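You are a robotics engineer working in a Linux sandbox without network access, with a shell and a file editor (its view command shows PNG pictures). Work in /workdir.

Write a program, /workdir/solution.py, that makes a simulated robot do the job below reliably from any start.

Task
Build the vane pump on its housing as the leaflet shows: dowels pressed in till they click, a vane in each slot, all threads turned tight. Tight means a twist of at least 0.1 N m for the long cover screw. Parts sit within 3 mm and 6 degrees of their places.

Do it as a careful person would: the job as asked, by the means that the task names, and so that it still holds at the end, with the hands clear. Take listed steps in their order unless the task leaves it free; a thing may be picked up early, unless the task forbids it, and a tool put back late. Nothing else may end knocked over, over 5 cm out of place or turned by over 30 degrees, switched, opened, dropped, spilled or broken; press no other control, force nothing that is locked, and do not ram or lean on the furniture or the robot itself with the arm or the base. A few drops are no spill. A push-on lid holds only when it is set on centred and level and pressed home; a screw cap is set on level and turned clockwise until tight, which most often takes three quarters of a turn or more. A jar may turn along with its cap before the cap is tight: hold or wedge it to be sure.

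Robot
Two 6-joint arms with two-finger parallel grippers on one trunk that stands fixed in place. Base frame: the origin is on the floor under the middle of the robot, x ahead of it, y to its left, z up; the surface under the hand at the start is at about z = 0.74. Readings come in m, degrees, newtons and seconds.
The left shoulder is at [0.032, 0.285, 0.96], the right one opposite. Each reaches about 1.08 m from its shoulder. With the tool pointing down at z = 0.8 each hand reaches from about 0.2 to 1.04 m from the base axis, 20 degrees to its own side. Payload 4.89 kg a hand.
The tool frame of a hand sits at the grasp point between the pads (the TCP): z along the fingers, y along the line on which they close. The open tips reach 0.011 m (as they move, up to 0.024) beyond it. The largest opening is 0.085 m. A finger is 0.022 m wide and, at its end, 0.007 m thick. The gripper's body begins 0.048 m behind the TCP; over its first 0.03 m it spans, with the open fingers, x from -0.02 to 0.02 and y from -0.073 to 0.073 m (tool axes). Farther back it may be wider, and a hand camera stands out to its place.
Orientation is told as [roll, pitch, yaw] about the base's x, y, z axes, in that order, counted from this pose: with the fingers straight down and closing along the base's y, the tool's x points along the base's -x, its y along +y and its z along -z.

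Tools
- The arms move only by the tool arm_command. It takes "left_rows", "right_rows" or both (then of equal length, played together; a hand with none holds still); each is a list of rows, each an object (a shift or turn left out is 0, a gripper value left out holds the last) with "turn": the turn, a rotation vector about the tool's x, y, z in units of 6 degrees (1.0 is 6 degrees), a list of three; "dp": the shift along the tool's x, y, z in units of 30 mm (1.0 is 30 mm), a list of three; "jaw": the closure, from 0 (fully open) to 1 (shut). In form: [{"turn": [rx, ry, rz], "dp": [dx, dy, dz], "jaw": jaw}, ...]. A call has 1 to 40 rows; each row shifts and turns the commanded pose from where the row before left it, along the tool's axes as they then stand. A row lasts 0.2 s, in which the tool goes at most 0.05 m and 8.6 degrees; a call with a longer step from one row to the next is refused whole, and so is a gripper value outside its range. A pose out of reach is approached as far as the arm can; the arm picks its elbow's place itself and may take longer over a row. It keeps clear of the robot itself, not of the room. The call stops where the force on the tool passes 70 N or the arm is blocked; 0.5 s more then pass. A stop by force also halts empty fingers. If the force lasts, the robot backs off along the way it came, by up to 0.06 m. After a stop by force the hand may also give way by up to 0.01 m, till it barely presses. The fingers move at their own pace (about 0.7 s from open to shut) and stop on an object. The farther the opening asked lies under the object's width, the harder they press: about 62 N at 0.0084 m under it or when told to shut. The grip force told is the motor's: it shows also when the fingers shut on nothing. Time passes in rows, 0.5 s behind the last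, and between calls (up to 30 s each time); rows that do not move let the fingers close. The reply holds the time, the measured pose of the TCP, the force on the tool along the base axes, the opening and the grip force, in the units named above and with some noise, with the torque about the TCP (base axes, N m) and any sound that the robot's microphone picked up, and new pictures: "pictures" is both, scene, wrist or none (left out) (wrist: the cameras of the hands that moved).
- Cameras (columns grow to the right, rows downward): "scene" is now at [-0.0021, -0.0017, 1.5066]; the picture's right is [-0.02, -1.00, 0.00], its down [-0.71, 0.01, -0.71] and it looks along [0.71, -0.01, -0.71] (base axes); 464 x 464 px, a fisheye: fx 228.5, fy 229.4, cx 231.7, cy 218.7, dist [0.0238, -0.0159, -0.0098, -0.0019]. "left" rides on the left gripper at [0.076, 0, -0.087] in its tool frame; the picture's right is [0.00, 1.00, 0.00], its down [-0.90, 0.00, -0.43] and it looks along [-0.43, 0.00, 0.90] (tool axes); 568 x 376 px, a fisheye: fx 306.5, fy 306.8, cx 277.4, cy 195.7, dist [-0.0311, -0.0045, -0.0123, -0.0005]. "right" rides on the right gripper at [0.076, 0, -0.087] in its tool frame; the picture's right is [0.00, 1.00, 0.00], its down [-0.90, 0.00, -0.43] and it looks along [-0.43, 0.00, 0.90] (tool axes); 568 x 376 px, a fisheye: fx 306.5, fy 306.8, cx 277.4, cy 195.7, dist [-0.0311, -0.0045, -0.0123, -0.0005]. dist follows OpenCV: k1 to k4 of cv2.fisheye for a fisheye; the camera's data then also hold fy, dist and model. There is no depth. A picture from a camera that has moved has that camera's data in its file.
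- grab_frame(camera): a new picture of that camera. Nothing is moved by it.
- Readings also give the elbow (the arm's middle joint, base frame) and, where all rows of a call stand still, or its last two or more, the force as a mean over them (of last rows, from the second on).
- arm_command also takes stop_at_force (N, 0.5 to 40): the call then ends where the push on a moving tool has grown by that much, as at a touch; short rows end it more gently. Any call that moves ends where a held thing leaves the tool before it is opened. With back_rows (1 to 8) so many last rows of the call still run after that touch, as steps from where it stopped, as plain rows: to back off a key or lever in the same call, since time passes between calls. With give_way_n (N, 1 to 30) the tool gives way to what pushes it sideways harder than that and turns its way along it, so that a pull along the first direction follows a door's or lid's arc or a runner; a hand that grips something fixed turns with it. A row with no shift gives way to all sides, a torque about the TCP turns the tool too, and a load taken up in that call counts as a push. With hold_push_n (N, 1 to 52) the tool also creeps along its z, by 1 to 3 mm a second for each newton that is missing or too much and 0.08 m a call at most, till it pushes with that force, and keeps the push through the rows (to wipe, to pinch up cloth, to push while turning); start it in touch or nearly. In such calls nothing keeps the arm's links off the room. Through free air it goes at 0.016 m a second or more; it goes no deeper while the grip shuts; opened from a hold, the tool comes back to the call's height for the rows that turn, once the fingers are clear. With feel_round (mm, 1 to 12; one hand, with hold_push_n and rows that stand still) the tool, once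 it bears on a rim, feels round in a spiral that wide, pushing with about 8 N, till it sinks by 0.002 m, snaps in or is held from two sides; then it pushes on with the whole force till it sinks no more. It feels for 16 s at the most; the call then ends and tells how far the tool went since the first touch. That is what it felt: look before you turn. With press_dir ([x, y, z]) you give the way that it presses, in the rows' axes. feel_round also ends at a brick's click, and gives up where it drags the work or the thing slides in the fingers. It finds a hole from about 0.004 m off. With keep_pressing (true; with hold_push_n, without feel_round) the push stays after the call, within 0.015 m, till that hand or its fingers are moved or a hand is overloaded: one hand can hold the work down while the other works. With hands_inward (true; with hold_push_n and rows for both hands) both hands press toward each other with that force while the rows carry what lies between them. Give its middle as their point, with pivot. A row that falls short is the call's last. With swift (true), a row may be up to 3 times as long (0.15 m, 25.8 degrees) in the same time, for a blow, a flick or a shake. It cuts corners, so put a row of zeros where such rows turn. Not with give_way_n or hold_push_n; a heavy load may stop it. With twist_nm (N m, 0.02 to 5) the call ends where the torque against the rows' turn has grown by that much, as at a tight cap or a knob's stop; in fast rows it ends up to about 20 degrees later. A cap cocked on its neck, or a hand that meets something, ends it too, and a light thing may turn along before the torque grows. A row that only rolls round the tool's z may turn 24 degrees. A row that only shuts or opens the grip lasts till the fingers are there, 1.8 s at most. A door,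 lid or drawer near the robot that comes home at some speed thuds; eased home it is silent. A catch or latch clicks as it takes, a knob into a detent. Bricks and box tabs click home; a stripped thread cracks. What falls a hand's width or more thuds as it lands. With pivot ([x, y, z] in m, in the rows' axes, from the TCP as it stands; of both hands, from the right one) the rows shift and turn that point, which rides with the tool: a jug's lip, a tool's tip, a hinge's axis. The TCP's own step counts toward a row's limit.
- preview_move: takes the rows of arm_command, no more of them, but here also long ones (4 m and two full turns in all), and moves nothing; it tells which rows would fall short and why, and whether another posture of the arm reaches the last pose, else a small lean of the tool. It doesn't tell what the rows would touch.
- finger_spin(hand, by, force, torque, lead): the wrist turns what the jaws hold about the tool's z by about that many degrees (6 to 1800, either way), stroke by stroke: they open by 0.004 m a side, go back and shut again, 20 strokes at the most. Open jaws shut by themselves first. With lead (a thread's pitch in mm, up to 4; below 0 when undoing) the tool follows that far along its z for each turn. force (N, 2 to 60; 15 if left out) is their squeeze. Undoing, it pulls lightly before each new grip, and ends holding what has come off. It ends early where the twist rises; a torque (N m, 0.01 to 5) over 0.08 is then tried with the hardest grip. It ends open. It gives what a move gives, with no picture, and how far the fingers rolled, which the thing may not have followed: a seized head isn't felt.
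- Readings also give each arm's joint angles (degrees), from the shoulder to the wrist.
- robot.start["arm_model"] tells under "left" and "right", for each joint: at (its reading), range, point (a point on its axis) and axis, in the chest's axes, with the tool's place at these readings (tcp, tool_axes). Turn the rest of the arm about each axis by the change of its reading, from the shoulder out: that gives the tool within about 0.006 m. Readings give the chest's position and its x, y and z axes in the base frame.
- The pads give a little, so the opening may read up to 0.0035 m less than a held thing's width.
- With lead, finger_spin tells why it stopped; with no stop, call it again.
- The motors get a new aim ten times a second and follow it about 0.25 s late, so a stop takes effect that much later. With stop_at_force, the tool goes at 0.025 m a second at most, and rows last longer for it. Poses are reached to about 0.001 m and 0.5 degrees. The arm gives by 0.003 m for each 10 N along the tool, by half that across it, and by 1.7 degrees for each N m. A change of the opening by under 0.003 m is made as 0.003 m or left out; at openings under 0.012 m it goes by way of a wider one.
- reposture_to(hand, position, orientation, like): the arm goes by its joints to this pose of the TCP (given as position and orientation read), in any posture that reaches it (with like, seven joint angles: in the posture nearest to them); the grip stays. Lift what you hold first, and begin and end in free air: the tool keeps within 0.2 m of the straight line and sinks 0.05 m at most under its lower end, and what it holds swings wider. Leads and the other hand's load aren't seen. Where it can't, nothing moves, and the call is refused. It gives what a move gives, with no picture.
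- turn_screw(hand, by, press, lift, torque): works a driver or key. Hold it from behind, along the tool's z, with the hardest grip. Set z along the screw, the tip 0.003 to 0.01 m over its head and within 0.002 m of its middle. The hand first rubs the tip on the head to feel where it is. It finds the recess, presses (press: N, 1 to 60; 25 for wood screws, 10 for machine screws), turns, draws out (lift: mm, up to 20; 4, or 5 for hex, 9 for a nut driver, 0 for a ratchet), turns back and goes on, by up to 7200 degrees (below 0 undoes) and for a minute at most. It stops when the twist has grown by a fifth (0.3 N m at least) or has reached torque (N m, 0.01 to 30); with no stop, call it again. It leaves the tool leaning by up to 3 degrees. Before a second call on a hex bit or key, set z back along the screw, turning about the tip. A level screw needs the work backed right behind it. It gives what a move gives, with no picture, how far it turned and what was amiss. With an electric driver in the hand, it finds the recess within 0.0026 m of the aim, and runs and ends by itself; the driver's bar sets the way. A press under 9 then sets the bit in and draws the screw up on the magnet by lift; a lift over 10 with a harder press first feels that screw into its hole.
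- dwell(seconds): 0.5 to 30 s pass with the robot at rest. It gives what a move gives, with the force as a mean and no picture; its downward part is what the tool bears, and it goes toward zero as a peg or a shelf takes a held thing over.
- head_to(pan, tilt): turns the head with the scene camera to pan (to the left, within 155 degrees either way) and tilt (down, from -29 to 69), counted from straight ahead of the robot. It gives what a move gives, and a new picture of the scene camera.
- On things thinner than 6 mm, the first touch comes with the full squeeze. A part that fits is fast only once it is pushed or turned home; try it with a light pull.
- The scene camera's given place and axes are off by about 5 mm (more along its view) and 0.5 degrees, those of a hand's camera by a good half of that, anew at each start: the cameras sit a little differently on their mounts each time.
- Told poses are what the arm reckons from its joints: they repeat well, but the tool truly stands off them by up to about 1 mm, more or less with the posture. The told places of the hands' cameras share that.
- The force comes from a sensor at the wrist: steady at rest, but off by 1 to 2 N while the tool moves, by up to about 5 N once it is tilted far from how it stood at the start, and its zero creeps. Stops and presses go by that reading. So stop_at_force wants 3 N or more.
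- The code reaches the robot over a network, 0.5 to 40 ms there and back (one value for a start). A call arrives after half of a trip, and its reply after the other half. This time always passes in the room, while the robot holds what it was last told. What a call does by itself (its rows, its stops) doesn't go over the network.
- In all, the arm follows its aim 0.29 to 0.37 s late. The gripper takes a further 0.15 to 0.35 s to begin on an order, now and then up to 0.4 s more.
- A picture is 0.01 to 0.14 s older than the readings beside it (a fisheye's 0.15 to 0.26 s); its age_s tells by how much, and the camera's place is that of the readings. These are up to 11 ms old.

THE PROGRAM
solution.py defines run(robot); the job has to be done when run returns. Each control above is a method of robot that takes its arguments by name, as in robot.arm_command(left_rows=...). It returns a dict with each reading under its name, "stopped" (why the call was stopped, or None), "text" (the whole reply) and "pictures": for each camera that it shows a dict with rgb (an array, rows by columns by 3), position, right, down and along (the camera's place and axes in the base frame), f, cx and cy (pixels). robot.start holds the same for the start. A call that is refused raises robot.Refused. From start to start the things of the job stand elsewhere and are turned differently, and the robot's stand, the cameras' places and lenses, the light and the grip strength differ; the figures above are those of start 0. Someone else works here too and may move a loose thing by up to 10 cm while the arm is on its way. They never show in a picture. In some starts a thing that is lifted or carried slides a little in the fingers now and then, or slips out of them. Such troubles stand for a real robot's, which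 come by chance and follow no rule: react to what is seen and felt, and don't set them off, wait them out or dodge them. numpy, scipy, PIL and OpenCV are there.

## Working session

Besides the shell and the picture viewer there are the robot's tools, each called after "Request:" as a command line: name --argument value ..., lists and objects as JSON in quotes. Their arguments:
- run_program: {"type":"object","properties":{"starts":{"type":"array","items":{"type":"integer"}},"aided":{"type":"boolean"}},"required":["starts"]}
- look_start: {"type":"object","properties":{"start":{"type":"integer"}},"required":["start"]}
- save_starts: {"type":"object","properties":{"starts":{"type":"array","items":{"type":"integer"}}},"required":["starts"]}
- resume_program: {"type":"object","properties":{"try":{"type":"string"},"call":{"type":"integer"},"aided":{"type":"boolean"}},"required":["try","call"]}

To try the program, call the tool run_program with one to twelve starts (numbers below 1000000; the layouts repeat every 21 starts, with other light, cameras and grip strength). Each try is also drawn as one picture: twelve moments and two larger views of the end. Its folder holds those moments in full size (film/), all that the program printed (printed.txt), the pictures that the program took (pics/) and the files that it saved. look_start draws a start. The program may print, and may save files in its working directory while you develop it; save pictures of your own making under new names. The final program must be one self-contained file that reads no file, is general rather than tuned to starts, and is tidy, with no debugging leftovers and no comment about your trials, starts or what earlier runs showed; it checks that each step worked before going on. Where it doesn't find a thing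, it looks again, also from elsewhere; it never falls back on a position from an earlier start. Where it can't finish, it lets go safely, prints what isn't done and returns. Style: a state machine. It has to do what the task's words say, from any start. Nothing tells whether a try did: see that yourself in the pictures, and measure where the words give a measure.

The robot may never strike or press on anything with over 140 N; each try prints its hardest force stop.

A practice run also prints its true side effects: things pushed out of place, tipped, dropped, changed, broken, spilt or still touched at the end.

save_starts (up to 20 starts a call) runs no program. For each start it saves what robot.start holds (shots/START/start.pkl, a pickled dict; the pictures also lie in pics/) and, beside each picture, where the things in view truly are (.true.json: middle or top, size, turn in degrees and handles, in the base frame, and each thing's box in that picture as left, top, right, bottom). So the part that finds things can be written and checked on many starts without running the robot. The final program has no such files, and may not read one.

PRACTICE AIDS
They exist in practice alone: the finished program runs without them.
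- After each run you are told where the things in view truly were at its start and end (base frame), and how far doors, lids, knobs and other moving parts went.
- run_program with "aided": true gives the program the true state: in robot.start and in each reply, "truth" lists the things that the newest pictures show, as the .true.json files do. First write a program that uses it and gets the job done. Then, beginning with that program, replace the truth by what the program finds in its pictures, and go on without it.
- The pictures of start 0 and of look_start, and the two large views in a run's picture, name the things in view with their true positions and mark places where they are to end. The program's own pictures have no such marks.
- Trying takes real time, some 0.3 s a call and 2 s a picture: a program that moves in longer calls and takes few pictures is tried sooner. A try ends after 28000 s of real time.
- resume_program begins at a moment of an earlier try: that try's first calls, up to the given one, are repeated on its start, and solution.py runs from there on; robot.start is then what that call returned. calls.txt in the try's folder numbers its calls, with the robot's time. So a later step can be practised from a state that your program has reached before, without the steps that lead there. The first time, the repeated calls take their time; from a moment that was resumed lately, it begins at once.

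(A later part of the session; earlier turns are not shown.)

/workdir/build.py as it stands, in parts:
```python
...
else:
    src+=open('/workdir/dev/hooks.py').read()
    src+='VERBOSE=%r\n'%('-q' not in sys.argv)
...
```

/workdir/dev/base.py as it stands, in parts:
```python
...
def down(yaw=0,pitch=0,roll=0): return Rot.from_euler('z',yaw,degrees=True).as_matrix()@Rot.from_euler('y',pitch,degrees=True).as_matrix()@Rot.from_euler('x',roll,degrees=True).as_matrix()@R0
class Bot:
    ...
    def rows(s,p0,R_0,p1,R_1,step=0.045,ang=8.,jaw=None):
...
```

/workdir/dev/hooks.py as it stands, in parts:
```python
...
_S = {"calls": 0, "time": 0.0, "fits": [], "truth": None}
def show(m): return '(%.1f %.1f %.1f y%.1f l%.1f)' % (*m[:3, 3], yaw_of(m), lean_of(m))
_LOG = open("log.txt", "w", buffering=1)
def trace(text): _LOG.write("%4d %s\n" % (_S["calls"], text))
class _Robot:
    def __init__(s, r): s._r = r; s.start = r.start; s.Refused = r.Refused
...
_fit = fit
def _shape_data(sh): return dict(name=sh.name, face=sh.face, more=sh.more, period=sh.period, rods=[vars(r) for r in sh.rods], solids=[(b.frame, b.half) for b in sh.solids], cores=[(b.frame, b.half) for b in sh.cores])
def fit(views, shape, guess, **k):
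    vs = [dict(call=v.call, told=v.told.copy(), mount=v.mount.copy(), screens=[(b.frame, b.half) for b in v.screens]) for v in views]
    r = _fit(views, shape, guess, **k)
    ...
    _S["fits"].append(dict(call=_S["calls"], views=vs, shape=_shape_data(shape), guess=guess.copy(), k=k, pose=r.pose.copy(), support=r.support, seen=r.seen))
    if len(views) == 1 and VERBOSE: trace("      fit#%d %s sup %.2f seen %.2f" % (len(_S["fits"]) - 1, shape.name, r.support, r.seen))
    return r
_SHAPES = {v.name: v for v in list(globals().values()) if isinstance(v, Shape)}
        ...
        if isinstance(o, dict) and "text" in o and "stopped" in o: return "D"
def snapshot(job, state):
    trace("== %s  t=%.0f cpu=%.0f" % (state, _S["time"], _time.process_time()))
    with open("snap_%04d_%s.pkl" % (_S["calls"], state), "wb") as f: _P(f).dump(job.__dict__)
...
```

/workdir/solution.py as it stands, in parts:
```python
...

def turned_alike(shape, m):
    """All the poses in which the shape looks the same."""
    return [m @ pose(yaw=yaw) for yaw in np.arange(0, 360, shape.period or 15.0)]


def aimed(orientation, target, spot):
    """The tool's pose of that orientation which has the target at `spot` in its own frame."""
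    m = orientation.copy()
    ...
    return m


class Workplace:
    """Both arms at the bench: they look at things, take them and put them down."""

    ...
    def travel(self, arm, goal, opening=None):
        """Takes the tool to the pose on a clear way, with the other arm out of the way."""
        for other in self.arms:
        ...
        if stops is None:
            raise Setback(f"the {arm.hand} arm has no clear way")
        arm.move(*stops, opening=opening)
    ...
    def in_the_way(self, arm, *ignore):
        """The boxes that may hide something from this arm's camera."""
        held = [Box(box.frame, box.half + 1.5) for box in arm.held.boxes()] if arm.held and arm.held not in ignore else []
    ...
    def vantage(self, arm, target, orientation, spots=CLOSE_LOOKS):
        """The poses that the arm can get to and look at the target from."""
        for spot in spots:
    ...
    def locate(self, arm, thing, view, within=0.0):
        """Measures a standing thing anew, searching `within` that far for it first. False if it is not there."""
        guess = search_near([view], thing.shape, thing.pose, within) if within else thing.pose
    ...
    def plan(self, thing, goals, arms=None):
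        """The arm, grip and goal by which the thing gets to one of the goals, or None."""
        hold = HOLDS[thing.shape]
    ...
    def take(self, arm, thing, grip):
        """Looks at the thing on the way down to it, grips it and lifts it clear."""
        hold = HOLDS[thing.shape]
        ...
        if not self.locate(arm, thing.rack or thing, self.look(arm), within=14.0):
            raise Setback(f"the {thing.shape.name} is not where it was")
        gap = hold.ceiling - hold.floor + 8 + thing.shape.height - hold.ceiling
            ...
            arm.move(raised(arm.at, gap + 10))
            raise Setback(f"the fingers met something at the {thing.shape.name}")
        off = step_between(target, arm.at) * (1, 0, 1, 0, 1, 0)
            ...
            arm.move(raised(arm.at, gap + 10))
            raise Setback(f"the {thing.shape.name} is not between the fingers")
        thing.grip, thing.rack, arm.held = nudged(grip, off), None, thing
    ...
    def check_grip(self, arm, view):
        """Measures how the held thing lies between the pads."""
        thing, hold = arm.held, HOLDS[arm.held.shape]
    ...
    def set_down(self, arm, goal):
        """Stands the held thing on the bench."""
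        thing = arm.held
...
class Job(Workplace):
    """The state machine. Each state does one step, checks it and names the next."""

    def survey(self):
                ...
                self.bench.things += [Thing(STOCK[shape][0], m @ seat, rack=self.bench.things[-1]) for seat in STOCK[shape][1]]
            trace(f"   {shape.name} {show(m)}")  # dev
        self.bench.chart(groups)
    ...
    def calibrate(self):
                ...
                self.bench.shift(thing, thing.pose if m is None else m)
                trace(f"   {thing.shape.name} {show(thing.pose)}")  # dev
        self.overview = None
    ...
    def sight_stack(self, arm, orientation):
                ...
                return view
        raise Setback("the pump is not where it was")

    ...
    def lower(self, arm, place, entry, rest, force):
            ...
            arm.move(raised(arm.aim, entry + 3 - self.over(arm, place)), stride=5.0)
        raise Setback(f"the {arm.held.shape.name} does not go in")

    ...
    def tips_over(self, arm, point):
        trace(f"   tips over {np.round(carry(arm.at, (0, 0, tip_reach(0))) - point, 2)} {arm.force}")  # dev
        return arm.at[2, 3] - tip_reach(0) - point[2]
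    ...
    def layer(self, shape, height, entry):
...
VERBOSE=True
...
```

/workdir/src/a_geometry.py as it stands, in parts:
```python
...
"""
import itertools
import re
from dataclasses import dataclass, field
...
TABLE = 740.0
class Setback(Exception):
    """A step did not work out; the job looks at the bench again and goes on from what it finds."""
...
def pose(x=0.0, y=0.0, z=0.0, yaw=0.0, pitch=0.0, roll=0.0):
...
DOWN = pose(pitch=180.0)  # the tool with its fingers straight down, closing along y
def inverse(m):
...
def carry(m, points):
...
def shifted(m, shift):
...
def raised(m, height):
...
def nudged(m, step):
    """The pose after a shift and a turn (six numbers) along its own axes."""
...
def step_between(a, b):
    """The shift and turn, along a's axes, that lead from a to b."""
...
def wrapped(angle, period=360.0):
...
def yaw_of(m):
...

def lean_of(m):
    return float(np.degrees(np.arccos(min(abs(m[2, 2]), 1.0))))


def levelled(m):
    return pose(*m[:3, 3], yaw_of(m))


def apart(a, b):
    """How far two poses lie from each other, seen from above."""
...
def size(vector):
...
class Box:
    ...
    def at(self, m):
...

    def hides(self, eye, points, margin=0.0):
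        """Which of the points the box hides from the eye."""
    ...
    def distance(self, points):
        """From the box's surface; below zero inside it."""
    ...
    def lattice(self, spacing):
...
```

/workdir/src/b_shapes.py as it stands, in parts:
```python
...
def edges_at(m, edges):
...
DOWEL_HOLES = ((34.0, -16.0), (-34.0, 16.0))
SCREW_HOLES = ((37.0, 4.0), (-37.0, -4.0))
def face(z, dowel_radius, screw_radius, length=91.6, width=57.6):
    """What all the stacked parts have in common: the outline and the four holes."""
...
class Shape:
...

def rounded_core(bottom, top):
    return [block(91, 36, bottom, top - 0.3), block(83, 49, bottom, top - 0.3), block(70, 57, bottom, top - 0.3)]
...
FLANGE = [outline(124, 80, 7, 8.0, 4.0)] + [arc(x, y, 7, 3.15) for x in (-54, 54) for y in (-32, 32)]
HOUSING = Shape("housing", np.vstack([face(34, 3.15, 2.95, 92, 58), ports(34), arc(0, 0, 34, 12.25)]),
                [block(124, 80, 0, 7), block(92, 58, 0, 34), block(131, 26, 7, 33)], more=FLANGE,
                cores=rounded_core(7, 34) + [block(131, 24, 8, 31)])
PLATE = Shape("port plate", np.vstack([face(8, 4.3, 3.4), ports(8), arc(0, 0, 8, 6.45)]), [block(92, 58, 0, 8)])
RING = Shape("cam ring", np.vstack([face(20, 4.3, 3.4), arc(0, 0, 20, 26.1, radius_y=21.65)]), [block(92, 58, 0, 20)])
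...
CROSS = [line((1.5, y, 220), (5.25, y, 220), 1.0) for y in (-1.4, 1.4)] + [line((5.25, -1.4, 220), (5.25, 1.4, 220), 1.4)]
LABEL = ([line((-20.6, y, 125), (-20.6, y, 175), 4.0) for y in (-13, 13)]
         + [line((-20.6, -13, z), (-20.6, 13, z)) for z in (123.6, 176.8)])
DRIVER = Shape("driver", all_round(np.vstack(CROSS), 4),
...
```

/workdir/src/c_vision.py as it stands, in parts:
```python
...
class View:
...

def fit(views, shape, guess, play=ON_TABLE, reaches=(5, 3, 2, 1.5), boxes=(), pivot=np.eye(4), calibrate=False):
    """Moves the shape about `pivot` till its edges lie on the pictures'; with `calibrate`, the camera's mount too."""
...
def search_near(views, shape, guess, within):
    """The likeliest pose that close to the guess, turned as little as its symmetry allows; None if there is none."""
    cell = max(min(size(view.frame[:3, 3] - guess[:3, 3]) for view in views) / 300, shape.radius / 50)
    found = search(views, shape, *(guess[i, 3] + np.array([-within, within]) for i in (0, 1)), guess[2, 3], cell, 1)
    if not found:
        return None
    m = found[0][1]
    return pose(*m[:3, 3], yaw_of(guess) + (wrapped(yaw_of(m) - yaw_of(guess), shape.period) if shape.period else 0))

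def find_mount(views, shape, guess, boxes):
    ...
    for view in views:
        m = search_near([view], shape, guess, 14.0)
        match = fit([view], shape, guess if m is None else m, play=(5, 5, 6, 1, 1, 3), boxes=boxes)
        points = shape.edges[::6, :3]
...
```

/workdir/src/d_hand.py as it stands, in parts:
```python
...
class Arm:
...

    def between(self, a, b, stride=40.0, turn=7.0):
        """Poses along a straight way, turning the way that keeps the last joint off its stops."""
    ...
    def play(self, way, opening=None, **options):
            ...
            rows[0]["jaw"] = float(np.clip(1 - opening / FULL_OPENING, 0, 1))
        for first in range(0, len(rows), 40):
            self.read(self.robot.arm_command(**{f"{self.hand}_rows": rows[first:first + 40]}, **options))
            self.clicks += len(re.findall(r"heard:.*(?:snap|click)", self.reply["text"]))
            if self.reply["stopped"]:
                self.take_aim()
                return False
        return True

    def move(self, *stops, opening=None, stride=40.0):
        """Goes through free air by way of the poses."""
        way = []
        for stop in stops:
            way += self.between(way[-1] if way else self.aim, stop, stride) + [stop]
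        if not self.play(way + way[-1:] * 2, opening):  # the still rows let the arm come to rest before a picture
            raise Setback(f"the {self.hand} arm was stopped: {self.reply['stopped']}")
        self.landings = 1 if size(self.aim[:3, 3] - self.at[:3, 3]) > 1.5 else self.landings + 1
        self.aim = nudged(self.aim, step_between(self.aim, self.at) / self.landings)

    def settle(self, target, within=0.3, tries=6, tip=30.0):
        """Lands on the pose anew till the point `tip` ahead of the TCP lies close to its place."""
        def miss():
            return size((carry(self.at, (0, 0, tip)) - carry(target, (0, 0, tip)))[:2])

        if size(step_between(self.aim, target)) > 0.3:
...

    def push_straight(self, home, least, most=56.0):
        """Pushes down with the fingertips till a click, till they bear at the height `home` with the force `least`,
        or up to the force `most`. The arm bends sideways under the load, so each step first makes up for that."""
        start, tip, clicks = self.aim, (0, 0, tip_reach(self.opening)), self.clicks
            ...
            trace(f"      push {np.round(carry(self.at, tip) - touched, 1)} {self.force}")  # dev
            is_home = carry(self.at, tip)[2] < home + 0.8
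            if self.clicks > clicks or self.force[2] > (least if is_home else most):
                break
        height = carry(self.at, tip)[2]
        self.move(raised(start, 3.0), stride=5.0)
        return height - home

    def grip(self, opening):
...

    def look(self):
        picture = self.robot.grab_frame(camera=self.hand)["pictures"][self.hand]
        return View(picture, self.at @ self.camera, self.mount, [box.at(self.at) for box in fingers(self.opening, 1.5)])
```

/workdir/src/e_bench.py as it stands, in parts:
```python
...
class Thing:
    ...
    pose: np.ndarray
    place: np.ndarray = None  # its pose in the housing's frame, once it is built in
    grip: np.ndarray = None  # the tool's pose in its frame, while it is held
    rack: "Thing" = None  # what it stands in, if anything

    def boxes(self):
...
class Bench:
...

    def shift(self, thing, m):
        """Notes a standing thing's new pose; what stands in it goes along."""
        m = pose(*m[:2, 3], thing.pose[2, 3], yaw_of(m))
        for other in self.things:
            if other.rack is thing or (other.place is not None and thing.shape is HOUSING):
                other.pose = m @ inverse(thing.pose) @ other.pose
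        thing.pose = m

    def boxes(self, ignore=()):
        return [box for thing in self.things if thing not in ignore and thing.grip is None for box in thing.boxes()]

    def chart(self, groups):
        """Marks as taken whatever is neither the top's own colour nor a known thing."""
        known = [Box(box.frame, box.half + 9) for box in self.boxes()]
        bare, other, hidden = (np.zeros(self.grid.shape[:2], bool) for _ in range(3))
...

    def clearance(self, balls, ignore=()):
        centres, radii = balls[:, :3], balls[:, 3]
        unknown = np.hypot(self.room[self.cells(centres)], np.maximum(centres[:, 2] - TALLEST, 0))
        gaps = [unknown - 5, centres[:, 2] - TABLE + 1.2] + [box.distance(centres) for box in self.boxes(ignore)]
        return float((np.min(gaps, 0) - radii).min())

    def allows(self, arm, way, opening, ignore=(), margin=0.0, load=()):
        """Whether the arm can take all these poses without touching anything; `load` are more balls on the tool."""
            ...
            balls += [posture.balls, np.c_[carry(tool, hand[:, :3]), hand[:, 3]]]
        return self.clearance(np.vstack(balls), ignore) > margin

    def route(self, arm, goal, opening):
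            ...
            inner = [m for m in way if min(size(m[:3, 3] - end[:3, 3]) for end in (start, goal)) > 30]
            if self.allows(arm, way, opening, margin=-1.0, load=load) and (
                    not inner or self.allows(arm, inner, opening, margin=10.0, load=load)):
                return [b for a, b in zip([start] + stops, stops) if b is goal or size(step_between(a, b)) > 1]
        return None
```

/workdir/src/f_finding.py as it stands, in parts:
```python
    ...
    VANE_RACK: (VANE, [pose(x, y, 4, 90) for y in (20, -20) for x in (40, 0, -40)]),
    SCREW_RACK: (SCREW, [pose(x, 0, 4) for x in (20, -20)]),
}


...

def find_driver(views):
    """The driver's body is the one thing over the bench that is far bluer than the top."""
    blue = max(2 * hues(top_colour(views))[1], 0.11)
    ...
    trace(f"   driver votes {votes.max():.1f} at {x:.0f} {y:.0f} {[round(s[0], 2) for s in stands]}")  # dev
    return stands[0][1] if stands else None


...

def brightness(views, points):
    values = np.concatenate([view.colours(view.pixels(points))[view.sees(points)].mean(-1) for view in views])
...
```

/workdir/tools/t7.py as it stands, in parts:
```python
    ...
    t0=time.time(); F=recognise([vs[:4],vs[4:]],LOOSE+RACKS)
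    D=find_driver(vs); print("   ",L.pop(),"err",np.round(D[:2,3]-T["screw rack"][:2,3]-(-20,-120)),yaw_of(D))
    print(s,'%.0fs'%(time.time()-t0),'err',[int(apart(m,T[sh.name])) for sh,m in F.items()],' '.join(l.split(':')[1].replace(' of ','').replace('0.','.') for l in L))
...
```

```bash
cd /workdir; python - <<'EOF'
p='src/b_shapes.py'; s=open(p).read()
s=s.replace("(-20.6, y, 125), (-20.6, y, 175), 4.0","(-20.6, y, 127), (-20.6, y, 189), 4.0").replace("(123.6, 176.8)","(125.5, 190.5)")
open(p,'w').write(s)

p='src/d_hand.py'; s=open(p).read()
s=s.replace('''        for first in range(0, len(rows), 40):
            self.read(self.robot.arm_command(**{f"{self.hand}_rows": rows[first:first + 40]}, **options))
            self.clicks += len(re.findall(r"heard:.*(?:snap|click)", self.reply["text"]))
            if self.reply["stopped"]:
                self.take_aim()
                return False
        return True
''','''        for first in range(0, len(rows), 40):
            if not self.take_note(self.robot.arm_command(**{f"{self.hand}_rows": rows[first:first + 40]}, **options)):
                return False
        return True

    def take_note(self, reply):
        """Reads the reply to a move. False if the move was stopped."""
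        self.read(reply)
        self.clicks += len(re.findall(r"heard:.*(?:snap|click)", reply["text"]))
        if reply["stopped"]:
            self.take_aim()
        if self.held and (reply[f"{self.hand}_gripper_force"] < 3 or self.opening < 1):
            lost, self.held = self.held, None
            lost.pose = self.at @ inverse(lost.grip)
            lost.grip, lost.host, lost.strayed = None, None, True
            raise Setback(f"the {lost.shape.name} has left the fingers")
        return not reply["stopped"]
''')
s=s.replace('''    def settle(self, target, within=0.3, tries=6, tip=30.0):
        """Lands on the pose anew till the point `tip` ahead of the TCP lies close to its place."""
        def miss():
            return size((carry(self.at, (0, 0, tip)) - carry(target, (0, 0, tip)))[:2])
''','''    def settle(self, target, within=0.3, tries=6):
        """Lands on the pose anew till the fingertips, or the foot of what they hold, lie close to their place."""
        tip = inverse(self.held.grip)[:3, 3] if self.held else (0, 0, 25)

        def miss():
            return size((carry(self.at, tip) - carry(target, tip))[:2])
''')
s=s.replace('''        height = carry(self.at, tip)[2]
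        self.move(raised(start, 3.0), stride=5.0)
        return height - home
''','''        self.move(raised(start, 3.0), stride=5.0)
''')
s=s.replace('''    def push_straight(self, home, least, most=56.0):
        """Pushes down with the fingertips till a click, till they bear at the height `home` with the force `least`,
        or up to the force `most`. The arm bends sideways under the load, so each step first makes up for that."""''','''    def push_to_click(self, most=56.0):
        """Pushes down with the fingertips till a click, or up to the force `most`, and lets up again. The arm bends
        sideways under the load, so each step first makes up for that."""''')
s=s.replace('''            is_home = carry(self.at, tip)[2] < home + 0.8
            if self.clicks > clicks or self.force[2] > (least if is_home else most):''','''            if self.clicks > clicks or self.force[2] > most:''')
s=s.replace('''    def look(self):
        picture''','''    def correct_level(self, error):
        self.level += error
        self.aim = raised(self.aim, -error)
        self.read(self.reply)

    def look(self):
        picture''')
open(p,'w').write(s)

p='src/e_bench.py'; s=open(p).read()
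s=s.replace('''    place: np.ndarray = None  # its pose in the housing's frame, once it is built in
    grip: np.ndarray = None  # the tool's pose in its frame, while it is held
    rack: "Thing" = None  # what it stands in, if anything
''','''    host: "Thing" = None  # the rack or the housing that it belongs in now, if any
    seat: np.ndarray = None  # its pose in the host's frame
    grip: np.ndarray = None  # the tool's pose in its frame, while it is held
    fast: bool = False  # pressed home or turned tight
    strayed: bool = False  # it left the fingers and has not been found again

    @property
    def stands(self):
        return self.grip is None and not self.strayed and (self.host is None or self.host.stands)
''')
s=s.replace('''        m = pose(*m[:2, 3], thing.pose[2, 3], yaw_of(m))
        for other in self.things:
            if other.rack is thing or (other.place is not None and thing.shape is HOUSING):
                other.pose = m @ inverse(thing.pose) @ other.pose
        thing.pose = m
''','''        thing.pose, thing.strayed = m, False
        for other in self.things:
            if other.host is thing and other.grip is None:
                other.pose = m @ other.seat
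''')
s=s.replace("if thing not in ignore and thing.grip is None for box","if thing.stands and thing not in ignore for box")
s=s.replace('''    def clearance(self, balls, ignore=()):''','''    def spots(self, thing, candidates):
        """Those of the poses in which the thing would stand free on the top, each with the room round it."""
        room = np.min([self.top] + [box.distance(self.grid + (0, 0, box.frame[2, 3] - TABLE))
                                    for box in self.boxes([thing] + self.riders(thing))], 0)
        points = np.vstack([Box(box.frame, box.half * (1, 1, 0)).lattice(12.0) for box in thing.shape.solids])
        spots = [(float(room[self.cells(carry(m, points))].min()), m) for m in candidates]
        return [spot for spot in spots if spot[0] > 8]

    def clearance(self, balls, ignore=(), floor=TABLE):''')
s=s.replace("centres[:, 2] - TABLE + 1.2]","centres[:, 2] - floor + 1.2]")
s=s.replace('''    def shift(self, thing, m):''','''    def riders(self, thing):
        return [other for other in self.things if other.host is thing and other.grip is None]

    def shift(self, thing, m):''')
s=s.replace('''        for other in self.things:
            if other.host is thing and other.grip is None:
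                other.pose = m @ other.seat
''','''        for rider in self.riders(thing):
            rider.pose = m @ rider.seat
''')
s=s.replace('''    def allows(self, arm, way, opening, ignore=(), margin=0.0, load=()):''','''    def allows(self, arm, way, opening, ignore=(), margin=0.0, load=(), floor=TABLE):''')
s=s.replace('''        return self.clearance(np.vstack(balls), ignore) > margin
''','''        return not balls or self.clearance(np.vstack(balls), ignore, floor) > margin + 10 * (not arm.calibrated)
''')
s=s.replace('''            if self.allows(arm, way, opening, margin=-1.0, load=load) and (
                    not inner or self.allows(arm, inner, opening, margin=10.0, load=load)):
''','''            middle = [m for m in way if min(apart(m, end) for end in (start, goal)) > 90]
            if (self.allows(arm, way, opening, margin=-1.0, load=load)
                    and self.allows(arm, inner, opening, margin=10.0, load=load)
                    and self.allows(arm, middle, opening, load=load, floor=TABLE + 58)):
''')
open(p,'w').write(s)

p='src/f_finding.py'; s=open(p).read()
s=s.replace('''    SCREW_RACK: (SCREW, [pose(x, 0, 4) for x in (20, -20)]),
''','''    SCREW_RACK: (SCREW, [pose(x, 0, 4) for x in (20, -20)]),
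    STAND: (DRIVER, [pose(0, 0, 6)]),
''')
s=s.replace('''def find_driver(views):
    """The driver's body is the one thing over the bench that is far bluer than the top."""''','''def find_stand(views):
    """The stand is found by the driver in it, the one thing over the bench that is far bluer than the top."""''')
s=s.replace('''    return stands[0][1] if stands else None
''','''    return {STAND: pose(*m[:3, 3], wrapped(yaw_of(m), 180)) for _, m in stands}
''')
a=s.index('def brightness')
s=s[:a]+'''def with_socket_ahead(views, rack):
    """The dowel rack's pose, turned so that its wide, dark socket lies on the +x side."""
    def brightness(m):
        point = carry(m, [(32, 0, 23)])
        return np.mean([view.colours(view.pixels(point)) for view in views if view.sees(point)[0]] or [0])

    return min(turned_alike(DOWEL_RACK, rack), key=brightness)
'''
open(p,'w').write(s)
p='src/b_shapes.py'; s=open(p).read()
s=s.replace('''def rounded_core(bottom, top):''','''def turned_alike(shape, m):
    """All the poses in which the shape looks the same."""
    return [m @ pose(yaw=yaw) for yaw in np.arange(0, 360, shape.period or 15.0)]


def rounded_core(bottom, top):''')
open(p,'w').write(s)
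EOF
cat > src/g_handling.py <<'EOF'


# ------------------------------------------------------------------------------------------------ handling parts

@dataclass
class Hold:
    """How a kind of thing is taken between the pads."""
    width: float
    floor: float  # the fingertips' height over its underside
    ceiling: float  # where the gripped stretch ends
    squeeze: float = 10.0  # how far under its width the jaws are sent
    spare: float = 14.0  # how much wider they come to it
    round: bool = False
    offset: float = 0.0  # of the fingers' middle from its own, across the closing line
    steepest: float = 60.0  # it is built in only from grips that lean less than this

    def grips(self):
        """The tool's poses in the thing's frame that take it, each with how much it leans."""
        yaws = range(0, 360, 20) if self.round else (0, 180)
        pitches = [0] + [sign * pitch for pitch in range(6, 44, 4) for sign in (-1, 1)]
        for yaw, pitch, roll in itertools.product(yaws, pitches, (0,) if self.round else (0, -4, 4)):
            sine, cosine = np.sin(np.radians(abs(pitch))), np.cos(np.radians(pitch))
            from_corner = min(11 * cosine, (self.ceiling - self.floor) * cosine / (2.5 * sine + 1e-9))
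            ahead = -np.sign(pitch) * (11 * cosine - from_corner)
            height = self.floor + 11 * sine + self.width / 2 * np.sin(np.radians(abs(roll)))
            tips = pose(self.offset) @ pose(yaw=yaw) @ pose(ahead, 0, height, 0, pitch, roll) @ DOWN
            yield backed(tips, tip_reach(self.width)), abs(pitch) + 5 * abs(roll)


HOLDS = {
    HOUSING: Hold(58.0, 20.0, 34.0, spare=24.0),
    SEAL: Hold(24.0, 2.5, 8.0, squeeze=3.0, round=True, steepest=12.0),
    DOWEL: Hold(8.0, 15.0, 45.0, round=True),
    PLATE: Hold(57.6, 1.8, 8.0, steepest=20.0),
    RING: Hold(57.6, 4.0, 20.0, steepest=20.0),
    ROTOR: Hold(12.0, 40.2, 50.0, round=True),
    VANE: Hold(5.0, 13.0, 20.0, spare=11.0, offset=3.0),
    COVER: Hold(57.6, 1.8, 10.0, steepest=20.0),
    SCREW: Hold(10.5, 42.0, 49.0, round=True),
    DRIVER: Hold(42.0, 180.0, 220.0, squeeze=20.0, spare=22.0, steepest=1.0),
}
CLOSE_LOOKS = ((35, 0, 100), (60, 0, 150), (20, 0, 130), (0, 0, 100), (-20, 0, 130))  # a target, in the tool's frame


def aimed(orientation, target, spot):
    """The tool's pose of that orientation which has the target at `spot` in its own frame."""
    m = orientation.copy()
    m[:3, 3] = np.asarray(target) - m[:3, :3] @ spot
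    return m


def spiral(attempt, radius):
    """Nothing at the first attempt, then shifts to all sides."""
    return radius * min(attempt, 1) * np.array([np.cos(2.4 * attempt), np.sin(2.4 * attempt), 0.0])


class Workplace:
    """Both arms at the bench: they look at things, take them and put them down."""

    def __init__(self, robot):
        self.robot = robot
        self.arms = [Arm(robot, "left"), Arm(robot, "right")]
        self.bench = Bench()

    def handiest(self, m):
        """The arm that has to stretch least to get over the pose."""
        return min(self.arms, key=lambda arm: arm.stretch_to(m))

    def park(self, arm):
        rest = pose(550.0, 450.0 * arm.side, TABLE + 340) @ DOWN
        if size(step_between(arm.aim, rest)) > 5:
            straight_up = raised(arm.aim, max(rest[2, 3] - arm.aim[2, 3], 0))
            arm.move(*(self.bench.route(arm, rest, arm.opening) or [straight_up, rest]))

    def travel(self, arm, goal, opening=None):
        """Takes the tool to the pose on a clear way, with the other arm out of the way."""
        for other in self.arms:
            if other is not arm:
                self.park(other)
        stops = self.bench.route(arm, goal, max(arm.opening, opening or 0))
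        if stops is None:
            raise Setback(f"the {arm.hand} arm has no clear way")
        arm.move(*stops, opening=opening)

    def look(self, arm):
        view = arm.look()
        if arm.held:
            arm.held.pose = arm.at @ inverse(arm.held.grip)
        return view

    def in_the_way(self, arm, *ignore):
        """The boxes that may hide something from this arm's camera."""
        held = arm.held.boxes() if arm.held and arm.held not in ignore else []
        return [box.grown(1.5) for box in held] + [box.grown(-0.4) for box in self.bench.boxes(ignore)]

    def vantage(self, arm, target, orientation, spots=CLOSE_LOOKS):
        """The poses that the arm can get to and look at the target from."""
        for spot in spots:
            m = aimed(orientation, target, spot)
            if self.bench.route(arm, m, arm.opening):
                yield m

    def locate(self, arm, thing, view, within=0.0):
        """Measures a standing thing anew, searching `within` that far for it first."""
        guess = search_near([view], thing.shape, thing.pose, within) if within else thing.pose
        play = ON_TABLE if arm.calibrated else (30.0, 30.0, 5.0, 0.5, 0.5, 30.0)
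        match = fit([view], thing.shape, guess, play, (4, 3, 2, 1.5), self.in_the_way(arm, thing))
        trace(f"   locate {thing.shape.name} {show(match.pose)} moved {np.round(step_between(thing.pose, match.pose)[[0, 1, 5]], 2)} sup {match.support:.2f} seen {match.seen:.2f}")  # dev
        if match.support < (0.35 if thing.host else 0.5) or match.seen < 0.25:
            raise Setback(f"the {thing.shape.name} is not where it was")
        self.bench.shift(thing, pose(*match.pose[:2, 3], thing.pose[2, 3], yaw_of(match.pose)))

    def plan(self, thing, goals, steepest=90.0):
        """The arm, grip and goal by which the thing gets to one of the goals, or None."""
        hold = HOLDS[thing.shape]
        options = []
        for arm, (grip, lean) in itertools.product(self.arms, hold.grips()):
            posture = arm.posture(thing.pose @ grip)
            if posture.possible and lean < steepest:
                cost = lean + 0.04 * abs(posture.twist) + 0.1 * max(posture.stretch - 740, 0)
                options.append((cost, len(options), arm, grip))
        for _, _, arm, grip in sorted(options):
            take = thing.pose @ grip
            way = [take, raised(take, 25), raised(take, self.lift_of(thing)), backed(take, 70)]
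            if self.bench.allows(arm, way, hold.width + hold.spare, [thing]):
                goal = self.best_goal(arm, thing, grip, goals)
                if goal is not None:
                    return arm, grip, goal
        return None

    def best_goal(self, arm, thing, grip, goals):
        """That one of the goals which the arm gets to with its wrist turned least, or None."""
        for goal in sorted(goals, key=lambda m: abs(arm.posture(m @ grip).twist)):
            way = [raised(goal @ grip, height) for height in (0, 30, 70)]
            if self.bench.allows(arm, way, HOLDS[thing.shape].width + 6, [thing], margin=-1.0):
                return goal
        return None

    @staticmethod
    def depth_of(thing):
        """How deep the thing stands in its rack."""
        return thing.host.shape.height - thing.seat[2, 3] if thing.host else 0.0

    def lift_of(self, thing):
        return max(self.depth_of(thing) + 20.0, 45.0)

    def take(self, arm, thing, grip):
        """Looks at the thing on the way down to it, grips it and lifts it clear."""
        hold = HOLDS[thing.shape]
        gap = thing.shape.height - hold.floor + 8
        self.travel(arm, backed(thing.pose @ grip, 70), hold.width + hold.spare)
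        self.locate(arm, thing.host or thing, self.look(arm), within=14.0)
        arm.move(raised(thing.pose @ grip, gap))
        self.locate(arm, thing, self.look(arm))
        target = thing.pose @ grip
        arm.settle(raised(target, gap), within=0.6)
        if arm.feel(target[:3, 3] - arm.aim[:3, 3], force=6.0, stride=5.0) and arm.at[2, 3] > target[2, 3] + 1.5:
            arm.move(raised(arm.at, gap + 10))
            raise Setback(f"the fingers met something at the {thing.shape.name}")
        off = step_between(target, arm.at) * (1, 0, 1, 0, 1, 0)  # the pads set the rest right
        arm.grip(hold.width - hold.squeeze)
        trace(f"   gripped {thing.shape.name} opening {arm.opening:.1f} {arm.reply[arm.hand + '_gripper_force']} N off {np.round(off, 2)} F {arm.force}")  # dev
        if not hold.width - min(hold.squeeze - 1, 4) < arm.opening < hold.width + 1.5:
            arm.grip(hold.width + hold.spare)
            arm.move(raised(arm.at, gap + 10))
            raise Setback(f"the {thing.shape.name} is not between the fingers")
        thing.grip, arm.held = nudged(grip, off), thing
        arm.move(raised(arm.aim, self.lift_of(thing)), stride=15.0)

    def check_grip(self, arm, view):
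        """Measures how the held thing lies between the pads."""
        thing, hold = arm.held, HOLDS[arm.held.shape]
        pivot = thing.grip.copy()
        pivot[:3, 3] = 0, 0, (hold.floor + hold.ceiling) / 2
        match = fit([view], thing.shape, thing.pose, play=(1.0, 0.3, 0.3, 0.3, 1.0, 0.3), pivot=pivot, reaches=(4, 3, 2, 1.5))
        trace(f"   in hand {thing.shape.name} {np.round(step_between(thing.pose @ pivot, match.pose @ pivot), 2)} {match.support:.2f} {match.seen:.2f}")  # dev
        return match

    @staticmethod
    def over(arm, goal):
        """How far the held thing still is over the goal."""
        step = step_between(goal, arm.at @ inverse(arm.held.grip))
        trace(f"   over {np.round(step, 2)} F {arm.force} open {arm.opening:.1f}")  # dev
        return step[2]

    def lower(self, arm, goal, entry, rest, force):
        """Feels the held thing in till it is `rest` over the goal, trying round about where it catches. `entry` is
        how high over the goal it first meets what it goes into."""
        for attempt in range(7):
            arm.settle(raised(shifted(goal, spiral(attempt, 0.8)), entry + 3) @ arm.held.grip)
            arm.feel((0, 0, rest - entry - 4.5), force=min(force, 6.0), stride=1.5)
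            left = self.over(arm, goal)
            if left > rest + 1.0:
                arm.press(force)
                left = self.over(arm, goal)
            if left < rest + 1.6:
                return
            arm.move(raised(arm.aim, entry + 3 - left), stride=5.0)
        arm.move(raised(arm.aim, 25), stride=10.0)
        raise Setback(f"the {arm.held.shape.name} does not go in")

    def release(self, arm, m, widen):
        """Lets go of the held thing, which then stands at that pose, and draws the fingers off it."""
        thing, hold = arm.held, HOLDS[arm.held.shape]
        thing.grip, arm.held = None, None
        self.bench.shift(thing, m)
        arm.grip(hold.width + widen)
        arm.move(raised(arm.aim, max(thing.shape.height - hold.floor + 15, 45)), stride=15.0)

    def set_down(self, arm, goal):
        """Stands the held thing on the bench."""
        thing = arm.held
        self.travel(arm, raised(goal, 25) @ thing.grip)
        arm.feel((0, 0, -30), force=5.0, stride=2.0)
        thing.host = None
        self.release(arm, goal, HOLDS[thing.shape].spare)

    def handy_spots(self, thing):
        """Free places on the bench in easy reach, the best first."""
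        candidates = [pose(x, y, TABLE, yaw) for x, y, yaw
                      in itertools.product(range(660, 880, 20), range(-420, 421, 20), (0, 45, -45))]
        spots = sorted(self.bench.spots(thing, candidates), key=lambda spot: apart(spot[1], thing.pose) / 10 - min(spot[0], 40))
        handy = (m for _, m in spots if self.handiest(m).stretch_to(m) < LONGEST_STRETCH - 30)
        return [alike for m in itertools.islice(handy, 8) for alike in (m, m @ pose(yaw=180))]

    def put_back(self, arm):
        """Puts the held thing back into its rack, or stands it on the bench."""
        thing = arm.held
        goals = turned_alike(thing.shape, thing.host.pose @ thing.seat) if thing.host else self.handy_spots(thing)
        goal = self.best_goal(arm, thing, thing.grip, goals)
        if goal is None:
            raise Setback(f"there is no place to put the {thing.shape.name}")
        if thing.host is None:
            return self.set_down(arm, goal)
        thing.seat = inverse(thing.host.pose) @ goal
        self.travel(arm, raised(goal, self.lift_of(thing)) @ thing.grip)
        view = self.look(arm)
        self.check_grip(arm, view)
        self.locate(arm, thing.host, view)
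        goal = thing.host.pose @ thing.seat
        self.lower(arm, goal, self.depth_of(thing), 0.0, 6.0)
        self.release(arm, goal, HOLDS[thing.shape].spare)

    def draw_near(self, thing):
        """Brings a thing that is hard to grip where it lies to a better place."""
        plan = self.plan(thing, self.handy_spots(thing))
        if plan is None:
            return self.drag(thing)
        arm, grip, goal = plan
        self.take(arm, thing, grip)
        self.set_down(arm, goal)

    def drag(self, thing):
        """Sets a corner of the shut fingertips into the middle of a thing that no grip reaches, and pulls it in."""
        arm = self.handiest(thing.pose)
        ways = [shifted(thing.pose, (x, y, 0)) for x in range(-120, 1, 10) for y in range(-100, 101, 10)]
        free = {tuple(np.round(m[:2, 3] - thing.pose[:2, 3], -1)) for _, m in self.bench.spots(thing, ways)}
        pulls = [np.array([x, y, 0.0]) for x, y in free
                 if all(tuple(np.round(np.array([x, y]) * share, -1)) in free for share in np.linspace(0.2, 1, 9))]
        pulls.sort(key=lambda pull: arm.stretch_to(shifted(thing.pose, pull)) + 0.3 * size(pull))
        corners = np.array([(x, y, tip_reach(0)) for x in (-11, 11) for y in (-7, 7)])
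        heading = arm.posture(thing.pose @ DOWN).heading
        for pull, pitch, turn in itertools.product(pulls[:12], range(20, 52, 4), (45, -45, 0, 90, -90)):
            orientation = pose(yaw=heading, pitch=-pitch) @ DOWN @ pose(yaw=turn)
            corner = corners[carry(orientation, corners)[:, 2].argmin()]
            hook = aimed(orientation, carry(thing.pose, (0, 0, thing.shape.height)), corner)
            way = [raised(hook, 50), raised(hook, -6)] + [shifted(raised(hook, -6), share * pull) for share in (0.5, 1)]
            if size(pull) > 15 and self.bench.allows(arm, way, 0.0, [thing]):
                break
        else:
            raise Setback(f"the {thing.shape.name} is out of reach")
        trace(f"   drag {arm.hand} by {pull} pitch {pitch} turn {turn}")  # dev
        hook = inverse(thing.pose) @ hook
        self.travel(arm, raised(thing.pose @ hook, 50), 0.0)
        self.locate(arm, thing, self.look(arm), within=14.0)
        arm.move(raised(thing.pose @ hook, 8))
        arm.feel((0, 0, -14), force=8.0, stride=1.5)
        arm.move(shifted(arm.aim, pull), stride=4.0)
        self.bench.shift(thing, shifted(thing.pose, pull))
        arm.move(raised(arm.aim, 56), stride=15.0)
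        self.locate(arm, thing, self.look(arm), within=25.0)

    def touch(self, arm, point, above):
        """Sets the shut fingertips down over the point; tells how far over it they meet something."""
        heading = arm.posture(pose(*point) @ DOWN).heading
        yaws = [yaw_of(arm.aim @ DOWN)] + [heading + turn for turn in (0, 45, -45, 90, -90)]
        hovers = [aimed(pose(yaw=yaw) @ DOWN, point, (0, 0, tip_reach(0) + above)) for yaw in yaws]
        hover = next((m for m in hovers if self.bench.allows(arm, [m, raised(m, 2 - above)], 0.0, margin=-0.5)), hovers[1])
        self.travel(arm, raised(hover, 10), 0.0)
        arm.settle(hover, within=0.6)
        arm.feel((0, 0, -above - 4), force=4.0, stride=1.2)
        return self.tips_over(arm, point)

    @staticmethod
    def tips_over(arm, point):
        trace(f"   tips over {np.round(carry(arm.at, (0, 0, tip_reach(0))) - point, 2)} {arm.force}")  # dev
        return arm.at[2, 3] - tip_reach(0) - point[2]

    def calibrate_on(self, arm, thing):
        """Finds how the hand's camera sits, from views all round a wide part, and the hand's height by touching it."""
        height = thing.shape.face[0, 2]
        heading = arm.posture(thing.pose @ DOWN).heading
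        views = []
        for turn, spot in ((0, (0, 0, 190)), (0, (-20, 0, 100)), (0, (45, 0, 130)), (-45, (0, -50, 170)),
                           (-90, (30, 25, 90)), (45, (0, 50, 170)), (90, (30, -25, 90)), (150, (20, 0, 110))):
            for m in self.vantage(arm, carry(thing.pose, (0, 0, height)), pose(yaw=heading + turn) @ DOWN, [spot]):
                self.travel(arm, m, FULL_OPENING)
                views.append(arm.look())
                if len(views) == 1:
                    self.locate(arm, thing, views[0], within=25.0)
        boxes = self.in_the_way(arm, thing)
        match = find_mount(views, thing.shape, thing.pose, boxes) if len(views) > 3 else None
        trace(f"   {arm.hand} on {thing.shape.name} first {np.round(arm.mount, 2)} support {match and match.support} views {len(views)}")  # dev
        if not match or match.support < 0.6:
            arm.mount[:] = 0
            raise Setback(f"the {arm.hand} camera's views of the {thing.shape.name} disagree")
        self.bench.shift(thing, pose(*match.pose[:2, 3], TABLE, yaw_of(match.pose)))
        arm.calibrated = True
        error = self.touch(arm, carry(thing.pose, (-34, 0, height)), 8.0)
        arm.move(raised(arm.aim, 30))
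        if abs(error) > 3:
            arm.calibrated = False
            raise Setback(f"the {thing.shape.name} is not under the fingers")
        arm.correct_level(error)
        for view in views:
            view.told = raised(view.told, -error)
        match = fit(views, thing.shape, thing.pose, (5, 5, 0.1, 0.2, 0.2, 5), (3, 2, 1.5), boxes, calibrate=True)
        trace(f"   {arm.hand} mount {np.round(arm.mount, 2)} level {error:.2f} {show(match.pose)} support {match.support:.2f}")  # dev
        trace("      " + " ".join(str(np.round(step_between(match.pose, _fit([view], thing.shape, match.pose, boxes=boxes).pose)[:2], 2)) for view in views))  # dev
EOF
cat > src/h_job.py <<'EOF'


# ----------------------------------------------------------------------------------------------------- the job

STEPS = ((SEAL, 1, "set_seal"), (DOWEL, 2, "set_dowel"), (PLATE, 1, "set_plate"), (RING, 1, "set_ring"),
         (ROTOR, 1, "set_rotor"), (VANE, 6, "set_vane"), (COVER, 1, "set_cover"), (SCREW, 2, "set_screw"))
PRESSED = {SEAL: "press_seal", DOWEL: "press_dowel"}
LAYERS = (PLATE, RING, COVER)
SURVEY = ((756, 400, 0), (756, 240, 0), (756, 80, 0), (870, 80, -14), (870, 240, -14), (870, 400, -14))  # x, y, pitch
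SURVEY_SHIFTS = ((0, 0), (-50, 70), (-70, -60))
PATIENCE = 6  # setbacks in a row


class Job(Workplace):
    """The state machine. Each state does one step, checks it and names the next."""

    def __init__(self, robot):
        super().__init__(robot)
        self.surveys = 0
        self.overview = []
        self.setbacks = 0
        self.furthest = 0

    def run(self, state="survey"):
        while state:
            snapshot(self, state)  # dev
            try:
                state = getattr(self, state)()
            except (Setback, self.robot.Refused) as setback:
                print(f"{state}: {setback}")
                trace(f"!! {state}: {setback}")  # dev
                self.setbacks += 1
                state = "give_up" if self.setbacks > PATIENCE else "recover"
        snapshot(self, "done")  # dev

    def choose(self):
        """Names the first step of the leaflet that is not done."""
        done = sum(1 + thing.fast for thing in self.built())
        if done > self.furthest:
            self.furthest, self.setbacks = done, 0
        if self.built(SCREW) and all(screw.fast for screw in self.bench.all(SCREW)):
            return "finish"
        if self.strain(self.housing.pose) > LONGEST_STRETCH - 8:
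            return "move_housing"
        for shape, count, state in STEPS:
            if shape in PRESSED and not all(thing.fast for thing in self.built(shape)):
                return PRESSED[shape]
            if len(self.built(shape)) < count:
                return state
        return "tighten"

    def recover(self):
        for arm in self.arms:
            if arm.held:
                self.put_back(arm)
        return "survey"

    def finish(self):
        for arm in self.arms:
            if arm.held:
                self.put_back(arm)
            self.park(arm)
        print("The pump is built.")

    def give_up(self):
        for arm in self.arms:
            for step in (self.put_back, self.lay_down, self.park):
                with contextlib.suppress(Setback, self.robot.Refused):
                    if arm.held or step == self.park:
                        step(arm)
        missing = [f"{count - len(self.built(shape))} x {shape.name} not built in"
                   for shape, count, _ in STEPS if len(self.built(shape)) < count]
        loose = [f"{thing.shape.name} not fast" for thing in self.built() if thing.shape in (SEAL, DOWEL, SCREW) and not thing.fast]
        print("Not done:", "; ".join(missing + loose) or "tidying up")

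    def lay_down(self, arm):
        """Lets go of the held thing on whatever is under it."""
        arm.feel((0, 0, TABLE - arm.aim[2, 3]), force=5.0)
        self.release(arm, arm.at @ inverse(arm.held.grip), 10.0)

    # ------------------------------------------------------------------------------------------ the pump so far

    @property
    def housing(self):
        return self.bench.one(HOUSING)

    def built(self, *shapes):
        return [thing for thing in self.bench.things
                if thing.host and thing.host is self.housing and (not shapes or thing.shape in shapes)]

    def spare(self, shape):
        return next(thing for thing in self.bench.all(shape) if thing.host is not self.housing)

    def pump_shape(self):
        """What the pump looks like from above."""
        top = max(self.built(*LAYERS), key=lambda layer: layer.seat[2, 3], default=None)
        if top is None:
            return HOUSING
        return Shape("pump", edges_at(top.seat, top.shape.face), HOUSING.solids, cores=HOUSING.cores,
                     more=FLANGE + [edges_at(top.seat, edges) for edges in top.shape.more])

    def strain(self, m):
        """How far an arm has to stretch at most to work on a pump that stands there."""
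        needs = [(arm, 200.0) for arm in self.arms] + [(self.handiest(self.bench.one(STAND).pose), 330.0)]
        return max(arm.posture(aimed(DOWN, m[:3, 3], (45, 0, height))).stretch for arm, height in needs)

    def sight_pump(self, arm, orientation):
        """Measures where the pump stands, from close by."""
        shape, spots = self.pump_shape(), CLOSE_LOOKS
        if arm.held and arm.held.shape is DRIVER:
            spots = ((45, 0, 260), (60, 0, 290))
        elif arm.held and arm.held.shape in LAYERS:
            spots = CLOSE_LOOKS[1:]
        for m in itertools.islice(self.vantage(arm, carry(self.housing.pose, (0, 0, shape.face[0, 2])), orientation, spots), 2):
            self.travel(arm, m)
            view = self.look(arm)
            match = fit([view], shape, self.housing.pose, reaches=(6, 4, 2, 1.5), boxes=self.in_the_way(arm, self.housing))
            trace(f"   pump {np.round(step_between(self.housing.pose, match.pose)[[0, 1, 5]], 2)} sup {match.support:.2f} seen {match.seen:.2f}")  # dev
            if match.support > 0.55 and match.seen > 0.3:
                self.bench.shift(self.housing, pose(*match.pose[:2, 3], TABLE, yaw_of(match.pose)))
                return view
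        raise Setback("the pump is not where it was")

    # -------------------------------------------------------------------------------------------- getting ready

    def survey(self):
        """Looks over the whole bench with both hands, from other places each time."""
        dx, dy = SURVEY_SHIFTS[self.surveys % len(SURVEY_SHIFTS)]
        self.surveys += 1
        self.overview = []
        for arm in self.arms:
            self.park(arm)
        for arm in self.arms:
            self.overview.append([])
            for x, y, pitch in SURVEY:
                arm.move(pose(x + dx, (y + dy) * arm.side, TABLE + 305 - 1.4 * pitch, pitch=pitch) @ DOWN, opening=FULL_OPENING)
                self.overview[-1].append(arm.look())
            self.park(arm)
        return "take_stock"

    def take_stock(self):
        views, pump = sum(self.overview, []), self.pump_shape()
        wanted = [pump] + [shape for shape in LOOSE[1:] + RACKS if not self.built(shape)]
        found = recognise(self.overview, wanted) | find_stand(views)
        for shape, m in found.items():
            thing = self.bench.one(HOUSING if shape is pump else shape)
            trace(f"   {shape.name} {show(m)}")  # dev
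            if thing is None:
                thing = Thing(shape, with_socket_ahead(views, m) if shape is DOWEL_RACK else m)
                kind, seats = STOCK.get(shape, (None, []))
                self.bench.things += [thing] + [Thing(kind, thing.pose @ seat, thing, seat) for seat in seats]
            elif shape not in STOCK:
                self.bench.shift(thing, min(turned_alike(shape, m), key=lambda m: abs(step_between(thing.pose, m)[5])))
        missing = [shape.name for shape in wanted + [STAND] if shape not in found and not (shape in STOCK and self.bench.one(shape))]
        if missing:
            raise Setback(f"not found: {', '.join(missing)}")
        self.bench.chart(self.overview)
        return "choose" if all(arm.calibrated for arm in self.arms) else "calibrate"

    def calibrate(self):
        stand = self.bench.one(STAND)
        for arm in self.arms:
            if not arm.calibrated:
                parts = [thing for thing in self.bench.things if thing.shape in LAYERS + (HOUSING,)]
                parts.sort(key=lambda thing: max(arm.stretch_to(thing.pose), 700) - 25 * (thing.shape is HOUSING)
                           - 0.5 * min(apart(thing.pose, stand.pose), 260))
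                self.calibrate_on(arm, parts[self.setbacks // 2 % len(parts)])
        for thing in self.bench.things:
            if thing.host is None:
                self.bench.shift(thing, search_near(sum(self.overview, []), thing.shape, thing.pose, 12.0))
                trace(f"   {thing.shape.name} {show(thing.pose)}")  # dev
        self.bench.chart(self.overview)
        return "choose"

    def move_housing(self):
        """Stands the housing where both arms can work on it."""
        candidates = [pose(x, y, TABLE, yaw) for x, y, yaw
                      in itertools.product(range(660, 830, 10), range(-200, 201, 10), (0, 30, -30, 60, -60, 90))]
        spots = [(self.strain(m), room, m) for room, m in self.bench.spots(self.housing, candidates)]
        spots = sorted((spot for spot in spots if spot[0] < LONGEST_STRETCH - 14), key=lambda spot: spot[0] - 2 * min(spot[1], 45))
        trace(f"   spots {[(round(s[0]), round(s[1]), show(s[2])) for s in spots[:2]]}")  # dev
        if not spots:
            middle = pose(720.0)
            self.draw_near(min((thing for thing in self.bench.things if thing.shape in LOOSE[1:] and thing.host is None),
                               key=lambda thing: apart(thing.pose, middle)))
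            return "choose"
        for _, _, spot in spots[:6]:
            plan = self.plan(self.housing, turned_alike(HOUSING, spot))
            if plan:
                arm, grip, goal = plan
                self.take(arm, self.housing, grip)
                self.set_down(arm, goal)
                view = self.look(arm)
                self.locate(arm, self.housing, view, within=10.0)
                return "choose"
        self.drag(self.housing)
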